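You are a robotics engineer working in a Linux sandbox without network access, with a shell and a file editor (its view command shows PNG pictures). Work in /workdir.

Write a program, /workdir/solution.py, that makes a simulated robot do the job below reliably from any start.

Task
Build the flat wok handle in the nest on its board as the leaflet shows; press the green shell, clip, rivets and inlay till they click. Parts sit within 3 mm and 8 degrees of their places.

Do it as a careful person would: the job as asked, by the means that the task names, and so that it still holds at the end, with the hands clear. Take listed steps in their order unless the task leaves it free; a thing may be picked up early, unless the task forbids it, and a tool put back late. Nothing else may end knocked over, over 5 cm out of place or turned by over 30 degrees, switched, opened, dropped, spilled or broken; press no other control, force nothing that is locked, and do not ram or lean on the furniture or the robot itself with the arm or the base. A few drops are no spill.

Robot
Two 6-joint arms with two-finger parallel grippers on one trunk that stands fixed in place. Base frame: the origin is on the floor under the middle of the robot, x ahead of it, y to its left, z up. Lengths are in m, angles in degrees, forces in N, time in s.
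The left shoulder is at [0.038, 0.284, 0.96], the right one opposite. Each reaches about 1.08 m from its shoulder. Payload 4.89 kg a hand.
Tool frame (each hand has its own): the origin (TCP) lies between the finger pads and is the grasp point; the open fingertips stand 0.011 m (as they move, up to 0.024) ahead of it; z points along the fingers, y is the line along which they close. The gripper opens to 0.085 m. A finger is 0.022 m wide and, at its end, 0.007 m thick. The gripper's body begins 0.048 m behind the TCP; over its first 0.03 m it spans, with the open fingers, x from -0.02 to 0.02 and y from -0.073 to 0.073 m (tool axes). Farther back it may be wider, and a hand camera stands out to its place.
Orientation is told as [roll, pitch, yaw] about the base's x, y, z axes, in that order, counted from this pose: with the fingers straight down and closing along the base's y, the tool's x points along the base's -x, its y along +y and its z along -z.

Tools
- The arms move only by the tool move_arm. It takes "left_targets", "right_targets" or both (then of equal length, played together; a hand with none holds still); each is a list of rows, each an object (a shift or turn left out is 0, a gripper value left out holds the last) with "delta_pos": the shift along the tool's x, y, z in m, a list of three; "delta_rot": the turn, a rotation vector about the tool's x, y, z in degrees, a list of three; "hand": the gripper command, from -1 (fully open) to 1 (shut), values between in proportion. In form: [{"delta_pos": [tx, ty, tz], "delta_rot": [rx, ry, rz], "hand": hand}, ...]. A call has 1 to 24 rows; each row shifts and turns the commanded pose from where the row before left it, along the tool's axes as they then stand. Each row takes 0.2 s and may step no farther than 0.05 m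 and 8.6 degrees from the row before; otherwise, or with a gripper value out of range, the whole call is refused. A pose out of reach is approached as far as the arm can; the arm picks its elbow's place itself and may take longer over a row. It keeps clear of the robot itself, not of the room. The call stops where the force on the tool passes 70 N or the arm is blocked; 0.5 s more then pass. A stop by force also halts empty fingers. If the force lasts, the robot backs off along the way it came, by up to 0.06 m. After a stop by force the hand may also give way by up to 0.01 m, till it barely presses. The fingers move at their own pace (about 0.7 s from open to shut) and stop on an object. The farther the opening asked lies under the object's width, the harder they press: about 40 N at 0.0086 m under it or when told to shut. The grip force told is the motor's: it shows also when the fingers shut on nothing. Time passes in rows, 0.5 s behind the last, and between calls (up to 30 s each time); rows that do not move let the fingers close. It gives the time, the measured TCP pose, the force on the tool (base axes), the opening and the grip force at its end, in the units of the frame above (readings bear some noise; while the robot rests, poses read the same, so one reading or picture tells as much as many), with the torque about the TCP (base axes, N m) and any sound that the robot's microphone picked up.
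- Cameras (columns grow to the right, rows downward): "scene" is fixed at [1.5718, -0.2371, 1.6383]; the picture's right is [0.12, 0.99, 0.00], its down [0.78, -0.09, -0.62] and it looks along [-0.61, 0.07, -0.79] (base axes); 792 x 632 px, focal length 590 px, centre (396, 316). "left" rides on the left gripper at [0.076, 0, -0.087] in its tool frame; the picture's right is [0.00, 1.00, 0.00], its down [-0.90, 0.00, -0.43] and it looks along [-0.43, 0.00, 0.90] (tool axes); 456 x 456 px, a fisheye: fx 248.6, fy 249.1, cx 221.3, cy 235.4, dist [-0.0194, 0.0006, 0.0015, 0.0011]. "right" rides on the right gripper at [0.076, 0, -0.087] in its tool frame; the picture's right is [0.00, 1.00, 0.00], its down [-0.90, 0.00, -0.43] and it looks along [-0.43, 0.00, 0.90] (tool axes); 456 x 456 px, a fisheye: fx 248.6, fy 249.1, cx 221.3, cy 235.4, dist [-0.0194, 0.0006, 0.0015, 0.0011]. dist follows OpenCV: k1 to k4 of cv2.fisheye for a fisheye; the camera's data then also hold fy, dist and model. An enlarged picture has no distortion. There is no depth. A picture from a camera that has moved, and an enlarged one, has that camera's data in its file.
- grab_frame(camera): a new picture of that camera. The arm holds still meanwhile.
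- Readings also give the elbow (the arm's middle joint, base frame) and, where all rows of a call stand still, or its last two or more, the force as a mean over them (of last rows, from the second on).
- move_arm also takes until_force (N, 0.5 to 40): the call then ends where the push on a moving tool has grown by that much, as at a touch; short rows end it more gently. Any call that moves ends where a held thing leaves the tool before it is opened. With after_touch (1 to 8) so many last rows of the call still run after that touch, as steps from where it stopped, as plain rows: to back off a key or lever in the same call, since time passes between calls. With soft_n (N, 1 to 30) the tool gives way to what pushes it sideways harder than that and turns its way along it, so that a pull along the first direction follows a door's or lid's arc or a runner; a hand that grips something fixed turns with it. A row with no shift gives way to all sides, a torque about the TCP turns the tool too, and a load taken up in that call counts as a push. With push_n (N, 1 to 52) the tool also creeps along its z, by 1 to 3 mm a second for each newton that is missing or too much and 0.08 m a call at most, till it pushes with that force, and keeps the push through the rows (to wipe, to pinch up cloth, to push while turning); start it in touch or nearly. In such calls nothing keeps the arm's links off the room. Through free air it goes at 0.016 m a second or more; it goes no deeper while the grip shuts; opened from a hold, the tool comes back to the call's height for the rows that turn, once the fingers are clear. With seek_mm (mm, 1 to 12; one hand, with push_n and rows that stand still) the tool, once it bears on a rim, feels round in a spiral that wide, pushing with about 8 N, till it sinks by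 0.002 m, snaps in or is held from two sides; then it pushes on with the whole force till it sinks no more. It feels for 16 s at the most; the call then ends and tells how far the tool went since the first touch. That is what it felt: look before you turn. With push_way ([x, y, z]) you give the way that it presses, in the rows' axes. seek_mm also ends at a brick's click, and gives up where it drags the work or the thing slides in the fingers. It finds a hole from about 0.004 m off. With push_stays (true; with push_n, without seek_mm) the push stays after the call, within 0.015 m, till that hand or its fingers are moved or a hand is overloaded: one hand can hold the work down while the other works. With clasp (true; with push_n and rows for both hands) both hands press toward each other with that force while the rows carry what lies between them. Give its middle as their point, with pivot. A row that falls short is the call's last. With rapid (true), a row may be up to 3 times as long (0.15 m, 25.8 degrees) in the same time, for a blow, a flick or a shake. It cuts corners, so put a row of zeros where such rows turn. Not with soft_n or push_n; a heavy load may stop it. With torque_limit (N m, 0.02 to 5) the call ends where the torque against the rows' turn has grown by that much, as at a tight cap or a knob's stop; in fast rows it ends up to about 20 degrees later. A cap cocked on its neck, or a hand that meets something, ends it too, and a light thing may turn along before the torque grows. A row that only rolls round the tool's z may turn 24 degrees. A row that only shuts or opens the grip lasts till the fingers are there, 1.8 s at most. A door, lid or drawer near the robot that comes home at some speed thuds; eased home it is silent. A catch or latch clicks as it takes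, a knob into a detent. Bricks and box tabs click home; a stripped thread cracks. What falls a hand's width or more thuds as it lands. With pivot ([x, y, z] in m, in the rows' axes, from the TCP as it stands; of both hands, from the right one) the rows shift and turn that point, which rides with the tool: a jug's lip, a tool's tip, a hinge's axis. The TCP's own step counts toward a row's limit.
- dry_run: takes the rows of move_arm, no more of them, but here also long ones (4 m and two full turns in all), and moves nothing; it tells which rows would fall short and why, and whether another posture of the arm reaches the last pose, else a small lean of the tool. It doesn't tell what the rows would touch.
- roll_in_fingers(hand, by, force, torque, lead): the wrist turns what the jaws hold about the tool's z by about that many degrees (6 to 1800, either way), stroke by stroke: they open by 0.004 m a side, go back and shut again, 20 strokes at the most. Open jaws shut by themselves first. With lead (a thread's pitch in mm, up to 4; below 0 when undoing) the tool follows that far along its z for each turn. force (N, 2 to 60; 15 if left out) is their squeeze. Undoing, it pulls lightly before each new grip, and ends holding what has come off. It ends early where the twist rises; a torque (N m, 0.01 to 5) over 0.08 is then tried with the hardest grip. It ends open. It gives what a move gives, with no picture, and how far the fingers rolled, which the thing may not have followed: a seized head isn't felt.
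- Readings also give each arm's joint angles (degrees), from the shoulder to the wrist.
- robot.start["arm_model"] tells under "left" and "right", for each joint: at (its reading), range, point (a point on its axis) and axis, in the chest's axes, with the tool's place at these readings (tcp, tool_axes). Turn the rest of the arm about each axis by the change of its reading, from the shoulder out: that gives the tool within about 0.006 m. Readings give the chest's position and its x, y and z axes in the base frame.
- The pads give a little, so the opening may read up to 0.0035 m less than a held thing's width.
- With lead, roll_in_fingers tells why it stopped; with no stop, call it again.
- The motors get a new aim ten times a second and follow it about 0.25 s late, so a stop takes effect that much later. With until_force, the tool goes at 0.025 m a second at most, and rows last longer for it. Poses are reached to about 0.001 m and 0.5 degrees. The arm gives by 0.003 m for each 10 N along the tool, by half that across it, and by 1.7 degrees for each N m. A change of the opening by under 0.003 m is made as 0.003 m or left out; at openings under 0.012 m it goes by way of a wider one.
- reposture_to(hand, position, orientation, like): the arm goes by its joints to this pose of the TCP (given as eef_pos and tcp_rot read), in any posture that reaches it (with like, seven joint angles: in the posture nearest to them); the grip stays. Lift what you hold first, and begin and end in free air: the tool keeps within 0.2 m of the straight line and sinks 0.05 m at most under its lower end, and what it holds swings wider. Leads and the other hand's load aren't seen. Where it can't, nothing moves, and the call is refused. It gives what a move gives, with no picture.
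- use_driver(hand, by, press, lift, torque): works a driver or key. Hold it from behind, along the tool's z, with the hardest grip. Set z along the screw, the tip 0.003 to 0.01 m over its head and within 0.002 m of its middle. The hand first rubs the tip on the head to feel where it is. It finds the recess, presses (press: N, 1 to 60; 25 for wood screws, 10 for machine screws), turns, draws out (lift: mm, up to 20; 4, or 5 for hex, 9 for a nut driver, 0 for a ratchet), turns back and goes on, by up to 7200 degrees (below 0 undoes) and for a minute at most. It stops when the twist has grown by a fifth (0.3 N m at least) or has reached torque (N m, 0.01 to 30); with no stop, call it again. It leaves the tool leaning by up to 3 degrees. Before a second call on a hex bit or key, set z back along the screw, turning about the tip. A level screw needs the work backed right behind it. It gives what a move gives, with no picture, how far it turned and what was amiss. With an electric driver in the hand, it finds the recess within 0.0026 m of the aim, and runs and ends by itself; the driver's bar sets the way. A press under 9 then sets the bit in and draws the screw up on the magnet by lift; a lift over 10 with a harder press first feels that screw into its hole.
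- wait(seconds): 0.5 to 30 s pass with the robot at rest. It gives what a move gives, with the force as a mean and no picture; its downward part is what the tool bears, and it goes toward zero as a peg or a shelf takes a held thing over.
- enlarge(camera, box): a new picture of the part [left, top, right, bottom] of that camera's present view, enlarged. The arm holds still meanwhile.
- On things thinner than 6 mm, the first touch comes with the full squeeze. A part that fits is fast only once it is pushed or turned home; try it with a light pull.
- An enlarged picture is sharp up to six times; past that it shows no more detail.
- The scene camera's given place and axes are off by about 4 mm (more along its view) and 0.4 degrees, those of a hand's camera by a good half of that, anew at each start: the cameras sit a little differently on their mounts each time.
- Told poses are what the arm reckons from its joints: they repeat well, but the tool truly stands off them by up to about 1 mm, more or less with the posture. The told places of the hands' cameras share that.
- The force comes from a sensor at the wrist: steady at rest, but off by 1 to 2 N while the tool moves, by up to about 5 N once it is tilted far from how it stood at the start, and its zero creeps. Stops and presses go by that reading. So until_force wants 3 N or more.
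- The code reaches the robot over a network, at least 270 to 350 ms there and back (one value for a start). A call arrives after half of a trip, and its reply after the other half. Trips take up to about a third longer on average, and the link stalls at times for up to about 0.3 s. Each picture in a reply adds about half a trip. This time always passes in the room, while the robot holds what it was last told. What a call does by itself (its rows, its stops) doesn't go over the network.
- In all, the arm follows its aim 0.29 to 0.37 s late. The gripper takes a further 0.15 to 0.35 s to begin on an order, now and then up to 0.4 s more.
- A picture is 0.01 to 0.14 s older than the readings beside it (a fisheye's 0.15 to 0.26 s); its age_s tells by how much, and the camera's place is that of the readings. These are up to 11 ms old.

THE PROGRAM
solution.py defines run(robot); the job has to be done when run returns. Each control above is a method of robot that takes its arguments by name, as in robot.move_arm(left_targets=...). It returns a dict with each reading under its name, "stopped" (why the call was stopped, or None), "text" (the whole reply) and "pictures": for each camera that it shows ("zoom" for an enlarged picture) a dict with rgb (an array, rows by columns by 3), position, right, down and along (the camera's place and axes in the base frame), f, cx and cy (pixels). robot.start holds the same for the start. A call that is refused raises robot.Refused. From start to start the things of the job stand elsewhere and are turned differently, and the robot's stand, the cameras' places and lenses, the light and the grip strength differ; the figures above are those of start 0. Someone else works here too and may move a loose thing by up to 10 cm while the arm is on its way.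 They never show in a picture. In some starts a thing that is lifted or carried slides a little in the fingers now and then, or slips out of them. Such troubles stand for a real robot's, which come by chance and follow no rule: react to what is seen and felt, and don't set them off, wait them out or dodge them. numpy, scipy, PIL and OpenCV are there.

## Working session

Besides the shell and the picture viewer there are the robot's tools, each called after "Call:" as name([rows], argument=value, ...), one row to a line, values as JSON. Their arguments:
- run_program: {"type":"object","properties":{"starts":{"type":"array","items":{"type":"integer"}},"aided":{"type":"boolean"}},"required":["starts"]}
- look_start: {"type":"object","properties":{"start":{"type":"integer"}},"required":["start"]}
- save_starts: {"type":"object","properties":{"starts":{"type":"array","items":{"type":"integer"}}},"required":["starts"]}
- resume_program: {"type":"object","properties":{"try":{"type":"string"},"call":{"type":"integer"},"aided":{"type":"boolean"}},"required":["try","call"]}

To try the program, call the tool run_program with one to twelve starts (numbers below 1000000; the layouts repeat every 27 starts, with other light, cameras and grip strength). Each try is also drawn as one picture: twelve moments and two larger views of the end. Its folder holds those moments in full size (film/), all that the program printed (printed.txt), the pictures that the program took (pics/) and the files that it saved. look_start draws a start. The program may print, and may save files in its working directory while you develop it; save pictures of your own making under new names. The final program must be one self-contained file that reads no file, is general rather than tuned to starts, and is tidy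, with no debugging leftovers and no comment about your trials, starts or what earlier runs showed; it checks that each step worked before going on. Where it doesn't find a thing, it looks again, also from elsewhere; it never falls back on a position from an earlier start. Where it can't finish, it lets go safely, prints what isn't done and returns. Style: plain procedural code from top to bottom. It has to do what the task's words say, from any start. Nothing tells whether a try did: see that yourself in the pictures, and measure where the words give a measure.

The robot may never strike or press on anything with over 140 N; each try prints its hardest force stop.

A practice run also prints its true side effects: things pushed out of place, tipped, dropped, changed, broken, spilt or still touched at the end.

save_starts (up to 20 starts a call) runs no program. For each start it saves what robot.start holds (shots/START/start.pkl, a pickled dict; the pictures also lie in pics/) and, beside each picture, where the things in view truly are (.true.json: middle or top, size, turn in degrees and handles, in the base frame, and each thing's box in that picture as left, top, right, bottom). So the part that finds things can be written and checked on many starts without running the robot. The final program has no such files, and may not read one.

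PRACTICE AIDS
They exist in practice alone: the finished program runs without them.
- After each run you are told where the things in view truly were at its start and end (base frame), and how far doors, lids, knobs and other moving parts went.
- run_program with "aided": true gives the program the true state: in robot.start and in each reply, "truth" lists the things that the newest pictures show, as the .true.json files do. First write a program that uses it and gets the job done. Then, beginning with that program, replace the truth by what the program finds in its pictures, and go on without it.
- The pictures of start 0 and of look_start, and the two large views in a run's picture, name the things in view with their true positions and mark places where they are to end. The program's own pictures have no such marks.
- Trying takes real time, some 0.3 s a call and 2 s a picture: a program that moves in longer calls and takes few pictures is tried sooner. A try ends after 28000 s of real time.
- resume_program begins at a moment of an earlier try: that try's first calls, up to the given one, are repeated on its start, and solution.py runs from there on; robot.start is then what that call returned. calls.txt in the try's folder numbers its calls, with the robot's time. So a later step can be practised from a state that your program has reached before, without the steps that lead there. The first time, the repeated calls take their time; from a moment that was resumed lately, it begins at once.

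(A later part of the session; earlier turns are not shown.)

```bash
cd /workdir; wc -l src/*; cat w/mk.sh; cat w/dbg.py; cat w/ed.py; cat w/lg.sh; cat w/show.py
```

```text
  184 src/a_geom.py
   79 src/b_models.py
  223 src/c_fit.py
  362 src/d_arm.py
  134 src/e_board.py
  186 src/f_find.py
  149 src/g_plan.py
  456 src/h_work.py
 1773 total
#!/bin/bash
# usage: mk.sh [extra files]
cd /workdir; cat src/[a-z]_*.py "$@" > solution.py; python -c "import ast;ast.parse(open('solution.py').read())"; wc -l solution.py


# ---- development hooks
import pickle as _pk, time as _tm, re as _re, resource as _rs, traceback as _tb
np.set_printoptions(precision=2, suppress=True, linewidth=200)
cv2.setNumThreads(1)
_V, _t0, _out = [], _tm.time(), open('log.txt', 'w')
_print = print
def print(*a, **k):
    _print(*a, **k)
    if not k: _print('[%4.0f 0 0 v0] !!' % STATE['reading']['clock'], *a, file=_out)
def _log(*a): print('[%4.0f %4.0f %3.0f v%d]' % (STATE['reading']['clock'], _tm.time() - _t0, _tm.process_time(), len(_V)), *a, file=_out, flush=True)
def _f(v): return '(' + ' '.join('%.1f' % x for x in np.ravel(v)) + ')'
def _tw(T):
    t = to_twist(T); return _f(t[:3]) + _f(np.degrees(t[3:]))
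def _wrap(name, after=None, before=None):
    old = globals()[name]
    def new(*a, **k):
        s = before(*a, **k) if before else None
        r = old(*a, **k)
        if after: after(r, s, *a, **k)
        return r
    globals()[name] = new
def _snap(): return {'poses': dict(STATE['poses']), 'load': STATE['load'] and dict(STATE['load']), 'aim': dict(STATE['aim']), 'done': list(STATE['done'])}
def _view(v, s, hand, *a):
    _V.append({'png': cv2.imencode('.png', v['rgb'])[1], **{k: v[k] for k in ('camera', 'told', 'f', 'centre', 'screens')}, 'by': _tb.extract_stack()[-3].name, 'before': _snap(), 'fits': [], 'gap': jaw_gap(hand)})
    v['id'] = len(_V) - 1
_wrap('take_view', _view)
def _settled(r, s, model, T, views, *a, **k):
    kind = [n for n, m in MODELS.items() if m is model]
    for v in views:
        if kind and 'id' in v: _V[v['id']]['fits'].append((kind[0], r[0], r[1]))
_wrap('settle', _settled)
_wrap('adjust_mount', lambda r, s, hand, *a: _log('mount', hand, _tw(MOUNT[hand]), 'shell', _f(r[0][:3, 3]), 'score %.2f' % r[1]))
_wrap('survey', lambda r, s, n: _log('survey', {k: _f(on_board(T[:3, 3])) for k, T in STATE['poses'].items()}))
def _best(kind, first): return max([f[2] for v in _V[first:] for f in v['fits'] if f[0] == kind] + [0])
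_wrap('confirm', lambda r, s, n: _log('confirm', n, r, '%.2f' % _best(kind_of(n), s), ('misfit ' + _f(misfit(n)) + _f(apply(inv(place_of(n)), STATE['poses'][n][:3, 3]))) if over_handle(n) else _f(on_board(middle_of(kind_of(n), STATE['poses'][n]))) + ' tilt %.0f' % angle_between(STATE['poses'][n][:3, 2], Z)), lambda n: len(_V))
_wrap('choose_grasp', lambda p, s, n, g, *a: p and _log('plan', n, len(g), a[1], p and '%s cost %.1f w %.0f+%.1f/%.1f lean %.0f>%.0f grip %s' % (p['hand'], p['cost'], p['width'], (p['opening'] - p['width']) / 2, (p['release'] - p['width']) / 2, angle_between((p['from'] @ p['grip'])[:3, 2], -Z), angle_between((p['to'] @ p['grip'])[:3, 2], -Z), _f(inv(p['grip'])[:3, 3]))))
_wrap('creep', lambda r, s, hand, *a: _log('  creep left %.1f' % r, 'F', _f(wrist_force(hand)), 'gap %.1f' % jaw_gap(hand)))
_wrap('pick_up', lambda r, s, n, p: _log('  picked gap %.1f' % jaw_gap(p['hand']), 'seen %.2f' % _V[-1]['fits'][-1][2], 'off', _f(_V[-1]['fits'][-1][1][:3, 3] - p['from'][:3, 3])))
_wrap('refit_load', lambda r, s, v: _log('  load', _f([f[2] * 10 for f in _V[-1]['fits'][-2:]]), 'moved', _f(STATE['load']['pose'][:3, 3] - s[:3, 3]), _f(np.degrees(to_twist(STATE['load']['pose'] @ inv(s))[3:])), 'SLID' * (STATE['load']['gripped'] is not s)), lambda v: STATE['load']['gripped'])
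_wrap('refit_handle', lambda r, s, v: _log('  handle %.2f' % _V[-1]['fits'][-1][2], _f(apply(inv(s), STATE['poses']['lower'][:3, 3])[:2]), '%.2f' % np.degrees(to_twist(inv(s) @ STATE['poses']['lower'])[5])), lambda v: STATE['poses']['lower'])
_wrap('feel_for_seat', lambda r, s, h: _log('  seek moved', _f(apply(inv(STATE['poses']['lower']), STATE['aim'][h][:3, 3]) - s), STATE['reading']['text'].split('\n')[0][:0]), lambda h: apply(inv(STATE['poses']['lower']), STATE['aim'][h][:3, 3]))
_wrap('drag', lambda r, s, n: _log('DRAG', n))
_wrap('press', lambda r, s, n: _log('press', n, STATE['clicked']))
_known = _re.compile(r'^(clock|left|right|chest|hardest press)')
def _sent(r, s, hand, rows, **o):
    extra = [l for l in r['text'].split('\n') if l and not _known.match(l)]
    if r['stopped'] or extra: _log('    >', {k: v for k, v in o.items()}, r['stopped'] and r['stopped'].replace('the force on the tool changed by as much as was asked', 'touch')[:60], [l[:200] for l in extra if l != r['stopped']], 'F', _f(wrist_force(hand)))
    elif 'push_n' in o: _log('    push', o, _f(tool_pose(hand)[:3, 3]), 'F', _f(wrist_force(hand)))
_wrap('send', _sent)
_wrap('fit_part', lambda r, s, n: _log('DONE', n))
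_line_up, _spoilt = line_up, set()
def line_up(place):
    _line_up(place)
    n = STATE['load']['name']
    if INJECT and n in INJECT and n not in _spoilt:
        _spoilt.add(n); _log('INJECT', n); nudge(STATE['load']['hand'], STATE['board'][:3, :3] @ INJECT[n])
INJECT = {'rivet 2': [2, 2, 0], 'clip': [0, 2, 0], 'white': [2.5, 0, 0]}
_run = run
def run(robot):
    if int(robot.start['right_eef_pos'][0] * 1e4 + .5) % 2: INJECT.clear()
    try: _run(robot)
    finally:
        _pk.dump({'V': _V, 'mount': MOUNT, 'wood': WOOD, 'board': STATE['board'], 'end': _snap()}, open('dbg.pkl', 'wb'))
        _print('done', len(STATE['done']))
        _log('end', 'done', len(STATE['done']), 'rss', _rs.getrusage(0).ru_maxrss // 1024)
def sub(f,a,b,n=1):
    s=open('/workdir/src/'+f).read(); assert s.count(a)>=1,(f,a); open('/workdir/src/'+f,'w').write(s.replace(a,b) if n==0 else s.replace(a,b,n))
def rep(f,start,end,new):
    s=open('/workdir/src/'+f).read(); a=s.index(start); b=s.index(end,a) if end else len(s); open('/workdir/src/'+f,'w').write(s[:a]+new+s[b:])
#!/bin/bash
# lg.sh RUN from to  (clock range)
f=$(ls -d /workdir/runs/$1*)/log.txt; [ -f $f ] || f=$(ls -d /workdir/runs/$1*)/printed.txt
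awk -v a=${2:-0} -v b=${3:-99999} '/^\[/{s=$0; sub(/^\[ */,"",s); split(s,p," "); t=p[1]+0} t>=a && t<=b' $f | sed -E 's/^\[ *([0-9]+) +[0-9]+ +[0-9]+ (v[0-9]+)\]/\1 \2/; s/stopped in row ([0-9]+) \((left|right) hand\): touch; the commanded pose now? */touch/; s/\{.until_force.: [0-9]+\} //; s/ \[\]//; s/-0\.0/0/g; s/ 0\.0/ 0/g' | cut -c1-${W:-170}
exec(open('/workdir/w/env.py').read())
def dbg(run):
    global D
    D=pickle.load(open(glob.glob(f'/workdir/runs/{run}*/dbg.pkl')[0],'rb')); begin(R0)
    MOUNT.update(D['mount']); WOOD.update(D['wood']); STATE['board']=D['board']; return D
def V(i):
    o=D['V'][i]; t=o['told']
    v=make_view({'rgb':cv2.imdecode(o['png'],1),'right':t[:3,0],'down':t[:3,1],'along':t[:3,2],'position':t[:3,3]/1000,'f':o['f'],'cx':o['centre'][0]+.5,'cy':o['centre'][1]+.5},o['camera'])
    v['screens']=o['screens']; return v
def restore(i):
    b=D['V'][i]['before']; STATE.update(poses=dict(b['poses']),load=b['load'] and dict(b['load']),aim=dict(b['aim']),done=list(b['done']))
if __name__=='__main__':
    dbg(sys.argv[1]); ids=[]
    for a in sys.argv[2].split(','):
        ids+=range(int(a.split('-')[0]),int(a.split('-')[-1])+1)
    size=int(sys.argv[3]) if len(sys.argv)>3 else 390; raw=len(sys.argv)>4
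    ims=[]
    for i in ids:
        if i>=len(D['V']): break
        o=D['V'][i]; best={}
        for k,T,s in o['fits']:
            if s>best.get(k,(0,-1))[1]: best[k]=(T,s)
        im=overlay(V(i),[] if raw else [(k,T) for k,(T,s) in best.items()],1.5 if size<500 else 2)
        cv2.putText(im,f"{i} {o['by']} "+' '.join(f'{k[:2]}{s:.2f}' for k,(T,s) in best.items()),(4,26),0,.9,(255,0,0),2); ims.append(im)
    sheet(ims,max(1,min(len(ids),1600//size)),'/workdir/w/a.png',size)
```

```bash
cd /workdir; cat src/h_work.py
```

```text
# ---------------------------------------------------------------- the steps of the leaflet

# Each part's place on the lower shell, in the leaflet's order.
PLACES = {'tang': shift(-63.3, 0, 4.1), 'white': shift(-50.8, 0, 12.75), 'balance': shift(7.2, 0, 11.1),
          'liner': shift(66.1, 0, 13.7), 'green': shift(0, 0, 9), 'clip': shift(-76.8, 0, 14.4),
          'rivet 1': shift(-64.05, 0, 23.4), 'rivet 2': shift(-38.05, 0, 23.4), 'inlay': shift(13, 0, 26.4)}
TITLES = {'tang': 'bracket tang', 'white': 'white heat block', 'balance': 'balance block', 'liner': 'brass hole liner',
          'green': 'green upper shell', 'clip': 'steel neck clip', 'rivet 1': 'first rivet', 'rivet 2': 'second rivet',
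          'inlay': 'red grip inlay'}
# How far above its place a part can first meet something, and from where on it is surely guided.
ENTRY = {'tang': (10.5, 6), 'white': (7.6, 4), 'balance': (4.5, 2.2), 'liner': (4.5, 2.2), 'green': (9.5, 4),
         'clip': (20, 10), 'rivet': (8, 5), 'inlay': (2, 2.5)}
# The height over its origin at which a part is pressed.
PRESSED_AT = {'green': 14.4, 'clip': 10.9, 'rivet': 6.65, 'inlay': 3}
# How far above its place a part that clicks may be let go.
LET_GO_ABOVE = {'green': 1, 'clip': 1, 'rivet': 3, 'inlay': 1.5}
STAND_OFF = 45


def place_of(name):
    return STATE['poses']['lower'] @ PLACES[name]


def held_pose(hand):
    return STATE['aim'][hand] @ STATE['load']['pose']


def screened(views, name):
    """The views, with what the other parts and the load hide left out."""
    things = [(kind_of(other), T) for other, T in others_than(name).items()]
    if STATE['load'] is not None and STATE['load']['name'] != name:
        things.append((STATE['load']['kind'], held_pose(STATE['load']['hand'])))
    centre = STATE['poses'][name][:3, 3]
    screens = [planes @ inv(T) - [0, 0, 0, 0.4 * (kind != 'lower')] for kind, T in things
               if np.linalg.norm(T[:3, 3] - centre) < 160 and kind not in ('lower', 'green') for planes in MODELS[kind]['planes']]
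    screens += [planes @ inv(T) for kind, T in things if kind == 'green' for planes in MODELS[kind]['planes'][:1]]
    return [dict(view, screens=view['screens'] + screens) for view in views]


def refit_handle(views):
    """Follows the handle, which has some play in its nest; gives the views lined up with it."""
    base = 'green' if 'green' in STATE['done'] else 'lower'
    model, old, clear = MODELS[base], STATE['poses'][base], screened(views, base)
    spread = np.array([1.5, 1.5, 0.1, 0.1, 0.1, 0.6])
    T, score = settle(model, old, clear, spread, tries=4)
    if score < 0.2:
        return views
    T, mended = fit(model, T, clear, stiffness_of(T, spread), (1, 0.7, 0.5), old, 0.5 if len(views) > 1 else 0.01)
    move = shift(*(T[:3, 3] - old[:3, 3]) * [1, 1, 0]) @ turned_about(old[:3, 3], Z, np.degrees(to_twist(T @ inv(old))[5]))
    for name in ['lower'] + STATE['done']:
        STATE['poses'][name] = move @ STATE['poses'][name]
    return [dict(view, told=lined_up['told']) for view, lined_up in zip(views, mended)]


def over_handle(name):
    x, y, _ = apply(inv(STATE['poses']['lower']), middle_of(kind_of(name), STATE['poses'][name]))
    return abs(x) < 95 and abs(y) < 22


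def close_views(name):
    """Two close views of where the part is thought to be."""
    kind = kind_of(name)
    centre, views = middle_of(kind, STATE['poses'][name]), []
    stations = [(-0.45, -0.35, 1), (0.45, -0.35, 1)]
    hand = min(SIDE, key=lambda hand: 3 * (hand != STATE['busy']) + sum(
        min(viewpoint(hand, centre, STATE['board'][:3, :3] @ toward, 190)[1], 20) for toward in stations))
    for toward in stations:
        look_from(hand, centre, toward, 190)
        views.append(take_view(hand, apply(STATE['poses'][name], MODELS[kind]['vertices']), 28))
    return views


def confirm(name):
    """Looks closely where the part is thought to be, and says whether it is there."""
    kind, views = kind_of(name), close_views(name)
    T = STATE['poses'][name]
    if over_handle(name):
        views = screened(views if kind == 'green' else refit_handle(views), name)
        starts = [T, min(alike(kind, place_of(name)), key=lambda pose: np.abs(pose - T)[:3, :3].max())]
        T, score = best_of(settle(MODELS[kind], start, views, (3, 3, 4, 6, 6, 5)) for start in starts)
    else:
        middle = on_board(middle_of(kind, T))[:2]
        T, score = examine(kind, T, views, 4, 10)
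        if kind in ROUND or score < FOUND[kind] + 0.05:
            T, score = best_of([(T, score)] + search(name, views, middle - 25, middle + 25))
    if score < FOUND[kind] * (0.75 if over_handle(name) else 1):
        return False
    STATE['poses'][name] = T
    return True


def locate(name):
    """Finds the part's exact pose: where it was last seen, else near there, else anywhere on the bench."""
    areas = [(BENCH_LOW, BENCH_HIGH, stations) for stations in STATIONS]
    areas += [(FAR_LOW, np.array([-60, FAR_HIGH[1]]), STATIONS[0]), (np.array([-80, FAR_LOW[1]]), FAR_HIGH, STATIONS[1])]
    if name in STATE['poses']:
        if confirm(name):
            return
        middle = on_board(middle_of(kind_of(name), STATE['poses'].pop(name)))[:2]
        areas.insert(0, (middle - 120, middle + 120, STATIONS[0]))
    for low, high, stations in areas:
        for T, score in search(name, bench_views(low, high, stations), low, high)[:2]:
            STATE['poses'][name] = T
            if score > 0.2 and confirm(name):
                return
            del STATE['poses'][name]
    raise Trouble('it was not found')


def creep(hand, goal, force, slow):
    """Moves straight to the goal, slowly over the last so many mm, till something is touched; gives the mm left."""
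    start = STATE['aim'][hand]
    way = start[:3, 3] - goal[:3, 3]
    length = np.linalg.norm(way)
    stops = np.linspace(min(slow, length), 0, int(min(slow, length) / 1.2) + 2)
    poses = [shift(*left * unit(way)) @ goal for left in stops[int(slow >= length):]]
    if follow(hand, poses, 12, until_force=force):
        return 0
    return float((STATE['aim'][hand][:3, 3] - goal[:3, 3]) @ unit(way))


def nudge(hand, way):
    return follow(hand, [shift(*way) @ STATE['aim'][hand]])


def still_held():
    load = STATE['load']
    return not load['lost'] and (load['width'] < 6 or jaw_gap(load['hand']) > load['width'] - 4.5)


def let_go(hand, opening):
    """Opens the fingers, notes where the load was left, and backs away from it."""
    load = STATE['load']
    if load is not None:
        STATE['poses'][load['name']] = held_pose(hand)
        if not still_held() and not over_handle(load['name']):
            STATE['poses'][load['name']] = dropped(load['kind'], levelled(load['kind'], held_pose(hand))[0])
        STATE['load'] = None
    set_opening(hand, opening)
    nudge(hand, 35 * unit(Z - STATE['aim'][hand][:3, 2]))


def pick_up(name, plan):
    """Takes the part as planned, after a last look from just above it."""
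    hand, kind = plan['hand'], kind_of(name)
    model, grip = MODELS[kind], plan['aside'] @ plan['grip']
    set_opening(hand, plan['opening'])
    travel(hand, plan['from'] @ grip @ shift(0, 0, -STAND_OFF))
    views = screened([take_view(hand, apply(plan['from'], model['vertices']), 10)], name)
    T, score = settle(model, plan['from'], views, (2.2, 2.2, 0.8, 0.3, 0.3, 2))
    if score < 0.6 * FOUND[kind] or np.linalg.norm(T[:3, 3] - plan['from'][:3, 3]) > 4:
        raise Trouble('it is no longer where it was seen')
    STATE['poses'][name] = T
    STATE['tried'].append(T @ grip)
    follow(hand, [T @ grip @ shift(0, 0, -STAND_OFF + 12)])
    left = creep(hand, T @ grip, 5, 9)
    if left > 3:
        raise Trouble('a finger met something on its way down')
    if STATE['reading']['stopped']:
        nudge(hand, (0.8 + tip_ahead(plan['width']) - tip_ahead(plan['opening'])) * Z)
        left += 1
    set_opening(hand, max(plan['width'] - 9, 0))
    pose = inv(plan['grip'] @ shift(0, 0, -left))
    STATE['load'] = {'name': name, 'kind': kind, 'hand': hand, 'width': plan['width'], 'pose': pose, 'gripped': pose,
                     'taken at': STATE['aim'][hand], 'opening': plan['opening'], 'lost': False}
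    del STATE['poses'][name]
    if not still_held() or jaw_gap(hand) > plan['width'] + 3 or not nudge(hand, 14 * Z):
        raise Trouble('the fingers did not get hold of it')
    STATE['tried'].pop()


def refit_load(view):
    """Finds how the load sits in the fingers."""
    load = STATE['load']
    model, tool = MODELS[load['kind']], STATE['aim'][load['hand']]
    gripped = tool @ load['gripped']
    T, score = settle(model, gripped, [view], (2, 0.3, 0.4, 0.5, 3, 0.5), tool)
    slid, better = settle(model, gripped, [view], (5, 0.5, 5, 1, 12, 1), tool, tries=14)
    if better > score + 0.07:
        T, score, load['gripped'] = slid, better, inv(tool) @ slid
    if score < 0.2:
        raise Trouble('it is not seen in the fingers')
    load['pose'] = inv(tool) @ T


def bring(goal, height):
    """Carries the load to so many mm over the goal pose, and looks at both."""
    load = STATE['load']
    hand, vertices = load['hand'], MODELS[load['kind']]['vertices']
    travel(hand, shift(0, 0, height) @ goal @ inv(load['pose']))
    view = take_view(hand, np.vstack([apply(held_pose(hand), vertices), apply(goal, vertices)]), 18)
    refit_load(view)
    return view


def set_down(plan):
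    """Puts the load down on the board, for a better grasp."""
    hand = plan['hand']
    bring(plan['to'], 25)
    goal = plan['to'] @ inv(STATE['load']['pose'])
    follow(hand, [shift(0, 0, 15) @ goal])
    creep(hand, shift(0, 0, -3) @ goal, 4, 10)
    let_go(hand, plan['opening'])


def look_past_load(hand):
    """Sees where the handle is from beside it, for a load that hides it from above."""
    shell, above = STATE['poses']['lower'], shift(0, 0, 75) @ place_of(STATE['load']['name']) @ inv(STATE['load']['pose'])
    tools = np.array([above @ shift(back, side, 0) for back in (-25, 0) for side in (60, -60)])
    costs = solve_arm(hand, tools)['cost'] + [0, 0.1, 1, 1.1]
    if np.isfinite(costs.min()):
        travel(hand, tools[np.argmin(costs)])
        refit_handle([take_view(hand, apply(shell, SHELL_BOX), 5)])


def line_up(place):
    """Brings the load to a pose in the handle's frame, by what the camera shows of both."""
    load = STATE['load']
    hand = load['hand']
    wanted = STATE['poses']['lower'] @ place @ inv(load['pose'])
    follow(hand, [shift(0, 0, max(STATE['aim'][hand][2, 3] - wanted[2, 3], 0)) @ wanted, wanted])
    for _ in range(3):
        view = take_view(hand, apply(held_pose(hand), MODELS[load['kind']]['vertices']), 22)
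        refit_load(view)
        if load['kind'] != 'green':
            refit_handle([view])
        goal = STATE['poses']['lower'] @ place
        if is_near(held_pose(hand), goal, 2.5, 0.8):
            error = (goal - held_pose(hand))[:3, 3] * [1, 1, 0]
            if np.abs(error).max() > 0.55:
                nudge(hand, np.round(error))
            return
        follow(hand, [goal @ inv(load['pose'])])


def feel_for_seat(hand):
    """Lets the load, which bears on a rim, feel round for its way in."""
    send(hand, [{}] * 2, push_n=9, seek_mm=3, push_way=(-STATE['aim'][hand][2, :3]).tolist())
    STATE['aim'][hand] = tool_pose(hand)


def insert(name, plan):
    """Lowers the load into its place on the handle."""
    hand, kind = plan['hand'], kind_of(name)
    entry, guided = ENTRY[kind]
    place = inv(STATE['poses']['lower']) @ plan['to']
    if kind == 'green':
        look_past_load(hand)
        travel(hand, shift(0, 0, entry + 25) @ STATE['poses']['lower'] @ place @ inv(STATE['load']['pose']))
    else:
        refit_handle([bring(plan['to'], entry + 25)])
    for dx, dy in ((0, 0), (0, 1), (0, -1), (1.2, 0), (-1.2, 0)):
        line_up(shift(dx, dy, entry + 4) @ place)
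        height = held_pose(hand)[2, 3] - plan['to'][2, 3]
        left = creep(hand, shift(0, 0, -height - 1) @ STATE['aim'][hand], 7, height + 1) - 1
        if guided <= left < entry + 3 and still_held():
            feel_for_seat(hand)
            left = held_pose(hand)[2, 3] - plan['to'][2, 3]
        if not still_held():
            raise Trouble('it slipped out of the fingers')
        if left < guided:
            return let_go(hand, plan['release'])
        nudge(hand, max(entry + 4 - left, 2) * Z)
    raise Trouble('it does not go into its place')


def spare_spots(name):
    """Places on the board (its frame) with much room round them."""
    free = np.abs(survey_map(others_than(name))['exact']) < 0.5
    room = cv2.distanceTransform(np.uint8(free), cv2.DIST_L2, 3)
    x, y = np.indices(room.shape) + MAP_CORNER[:, None, None]
    score = np.minimum(room, RADIUS[kind_of(name)] + 35) - 0.03 * np.hypot(x, y + 10)
    return [np.r_[cell + MAP_CORNER, 0] for cell in peaks(np.where(free, score, -np.inf), 2, 50)]


def spare_poses(name):
    """Lists of poses on the board from which the part is easier to grip, the best list first.

    A rivet gives the fingers a deep hold for setting it upright only where it lies on its rim and its tip.
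    """
    kind, spots = kind_of(name), spare_spots(name)
    sideways = [rest for rest, _ in USUAL_RESTS[kind] + OTHER_RESTS[kind] if abs(rest[2, 2]) < 0.75]
    best, others = ([turn(Y, 68)], [turn(Y, 94), turn(Y, 115)]) if kind == 'rivet' else ([np.eye(4)], sideways)
    best, others = ([lowered_to(kind, STATE['board'] @ shift(*spot) @ turn(Z, heading) @ rest @ shift(*-MIDDLE[kind]), 0) @ spin
                     for spot in spots for heading in range(0, 360, 30) for rest in rests
                     for spin in (np.eye(4), HALF_TURN)[:1 + (kind in ROUND)]] for rests in (best, others))
    handy = [[T for T in poses if T[2, 2] > 0.9 or angle_between(T[:3, 2] * [1, 1, 0], -X) < 62] for poses in (best, others)]
    return [handy[0], best, handy[1], others] if kind == 'rivet' else [best, handy[1], others]


def drag(name):
    """Draws a part that cannot be gripped to where it has more room, with the shut fingertips on its top."""
    kind, maps = kind_of(name), survey_map(others_than(name))
    points = apply(STATE['poses'][name], MODELS[kind]['edges'][:, :3])
    top, bottom = points[points[:, 2] > points[:, 2].max() - 1].mean(0), on_board(points)[:, 2].min()
    room = cv2.distanceTransform(np.uint8((maps['exact'] < bottom + 2) & (maps['exact'] > -20)), cv2.DIST_L2, 3)
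    gains = [(min(map_at(room, points + 5 * way).min(), 4) + min(map_at(room, points + 14 * way).min(), 12)
              - 0.1 * np.linalg.norm(on_board(top + 14 * way)[:2]), way) for way in circle(0, 0, 0, 1)]
    way = max(gains, key=lambda gain: gain[0])[1]
    start, stroke = (top - 4 * way, 16 * way) if kind in ROUND else (top, 25 * way)
    tools, tip = VIEW_AXES.copy(), box(-11, 11, -6.5, 6.5, tip_ahead(0), tip_ahead(0))
    for tool in tools:
        corners = apply(tool, tip)
        tool[:3, 3] = start - corners[corners[:, 2] < corners[:, 2].min() + 1].mean(0)
    own = (angle_between(tools[:, :3, 2], -Z) / 15) ** 2 + 3 * (tools[:, :3, 1] @ way) ** 2
    costs = np.array([solve_arm(hand, tools)['cost'] + own + (hand != STATE['busy']) for hand in SIDE])
    for h, i in zip(*np.unravel_index(np.argsort(costs, None)[:np.isfinite(costs).sum()], costs.shape)):
        hand, ends = list(SIDE)[h], (tools[i], shift(*stroke) @ tools[i])
        if all(heights_above(maps['near'], apply(T, hand_points(0)[0])).min() > 0.8 and body_cost(hand, T, 0, maps) < 9 for T in ends):
            break
    else:
        raise Trouble('there is no way to grip it')
    set_opening(hand, 0)
    travel(hand, shift(0, 0, 14) @ tools[i])
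    creep(hand, shift(0, 0, -2) @ tools[i], 3, 10)
    follow(hand, [shift(*stroke) @ STATE['aim'][hand]], 2, push_n=4)
    STATE['aim'][hand] = tool_pose(hand)
    STATE['poses'][name] = shift(*stroke * (0.5 if kind in ROUND else 1)) @ STATE['poses'][name]
    nudge(hand, 30 * Z)


def move_part(name, limit):
    """Takes the part to its place, or else to where it can be gripped well for that, by a way that costs under the limit."""
    kind, best = kind_of(name), None
    aims = [(-1, alike(kind, place_of(name)), LET_GO_ABOVE.get(kind, 0.3))]
    aims += [(rank, goals, 1) for rank, goals in enumerate(spare_poses(name))]
    for (rank, goals, short), aside in product(aims, (0, 3.7 if kind in ROUND else 1.2)):
        toll = (8 + 4 * rank + 15 * (rank >= STATE['detour']) if rank >= 0 else 0) + 6 * (aside > 0)
        plan = choose_grasp(name, goals, short, aside, min(limit - toll, 35)) if toll < limit else None
        if plan is not None:
            best, limit = dict(plan, rank=rank), plan['cost'] + toll
    if best is None:
        return drag(name)
    pick_up(name, best)
    if best['rank'] < 0:
        return insert(name, best)
    set_down(best)
    STATE['detour'] = best['rank']


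def misfit(name):
    """How far the part is from its place: sideways and upward (mm), and turned (degrees)."""
    kind, T, place = kind_of(name), STATE['poses'][name], place_of(name)
    off = middle_of(kind, T) - middle_of(kind, place)
    turned = angle_between(T[:3, 2], place[:3, 2])
    if kind not in ROUND:
        turned = min(np.degrees(np.linalg.norm(to_twist(inv(pose) @ T)[3:])) for pose in alike(kind, place))
    return np.hypot(*off[:2]), off[2], turned


def press(name):
    """Presses the part home with the shut fingertips, harder if it does not click."""
    kind = kind_of(name)
    top = apply(STATE['poses'][name], PRESSED_AT[kind] * Z)
    heading = STATE['poses']['lower'][:3, :3]
    tools = np.array([shift(*top) @ frame(*heading.T, np.zeros(3)) @ turn(Z, yaw) @ DOWN @ shift(0, 0, -tip_ahead(0))
                      for yaw in ((0, 180) if kind in ('green', 'inlay') else (0, 90, 180, 270))])
    costs = {(hand, i): cost + (hand != STATE['busy']) + np.abs(solve_arm(hand, tools[i])['angles'][3]) / 200
             for hand in SIDE for i, cost in enumerate(solve_arm(hand, tools)['cost'])}
    hand, i = min(costs, key=costs.get)
    set_opening(hand, 0)
    travel(hand, shift(0, 0, 14) @ tools[i])
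    creep(hand, shift(0, 0, -4) @ tools[i], 4, 10)
    for force in (24, 38):
        if not STATE['clicked']:
            send(hand, [{}] * 8, push_n=force)
    STATE['aim'][hand] = tool_pose(hand)
    nudge(hand, 30 * Z)


def put_back(load):
    """Lowers the load till it rests: where it was taken, else on a free spot of the board, else where it is."""
    hand, taken = load['hand'], load['taken at']
    part = taken @ load['pose']
    middle = middle_of(load['kind'], part)
    spots = [lowered_to(load['kind'], shift(*apply(STATE['board'], spot) - middle) @ part, 0) for spot in spare_spots(load['name'])]
    for rest in [part] + spots:
        try:
            travel(hand, shift(0, 0, 20) @ rest @ inv(load['pose']))
        except Trouble:
            if not still_held():
                return
            continue
        creep(hand, shift(0, 0, -2) @ rest @ inv(load['pose']), 4, 12)
        return
    creep(hand, shift(0, 0, BENCH_HEIGHT - held_pose(hand)[2, 3] - 20) @ STATE['aim'][hand], 4, 0)


def recover():
    """Brings the busy hand back to free air, with its load put down."""
    hand, load = STATE['busy'], STATE['load']
    if hand is None:
        return
    if load is not None and still_held() and not is_near(STATE['aim'][hand], load['taken at'], 3, 3):
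        put_back(load)
    let_go(hand, STATE['opening'][hand] if load is None else load['opening'])


def fit_part(name):
    """Does one step of the leaflet, and sees that it is done."""
    kind, presses, troubles = kind_of(name), 0, 0
    STATE.update(clicked=False, tried=[], detour=np.inf)
    for attempt in range(10):
        try:
            if troubles == 2:
                troubles = 0
                survey([other for other in PLACES if other not in STATE['done'] + [name]])
            locate(name)
            sideways, upward, turned = misfit(name)
            if STATE['clicked'] and sideways < 4 and upward < 4 and turned < 12:
                return
            STATE['clicked'] = False
            if kind not in PRESSED_AT and sideways < 2.2 and upward < 1.5 and turned < 5:
                return
            if kind in PRESSED_AT and sideways < 2.2 and upward < 7 and turned < 8 and presses < 2:
                presses += 1
                press(name)
            else:
                presses = 0
                move_part(name, 32 if attempt % 3 < 2 else 60)
        except Trouble as trouble:
            print('The %s: %s.' % (TITLES[name], trouble))
            troubles += 1
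            recover()
    raise Trouble('the %s could not be fitted' % TITLES[name])


def note_done(name):
    """From the green shell on, the handle is known by that shell, which hides the lower one."""
    STATE['done'].append(name)
    if name == 'green':
        STATE['poses']['lower'] = on_level(STATE['poses']['green'])
        STATE['poses']['green'] = place_of('green')


def run(robot):
    begin(robot)
    try:
        park('left')
        far_view = find_shell()
        calibrate('left', [])
        set_board(calibrate('right', [far_view]))
        survey(PLACES)
        for name in PLACES:
            fit_part(name)
            note_done(name)
    except Trouble as trouble:
        print('Stopped: %s. Not done: %s.' % (trouble, ', '.join(TITLES[name] for name in PLACES if name not in STATE['done'])))
        recover()
    if STATE['busy'] is not None:
        try:
            park(STATE['busy'])
        except Trouble:
            nudge(STATE['busy'], 100 * Z)
```

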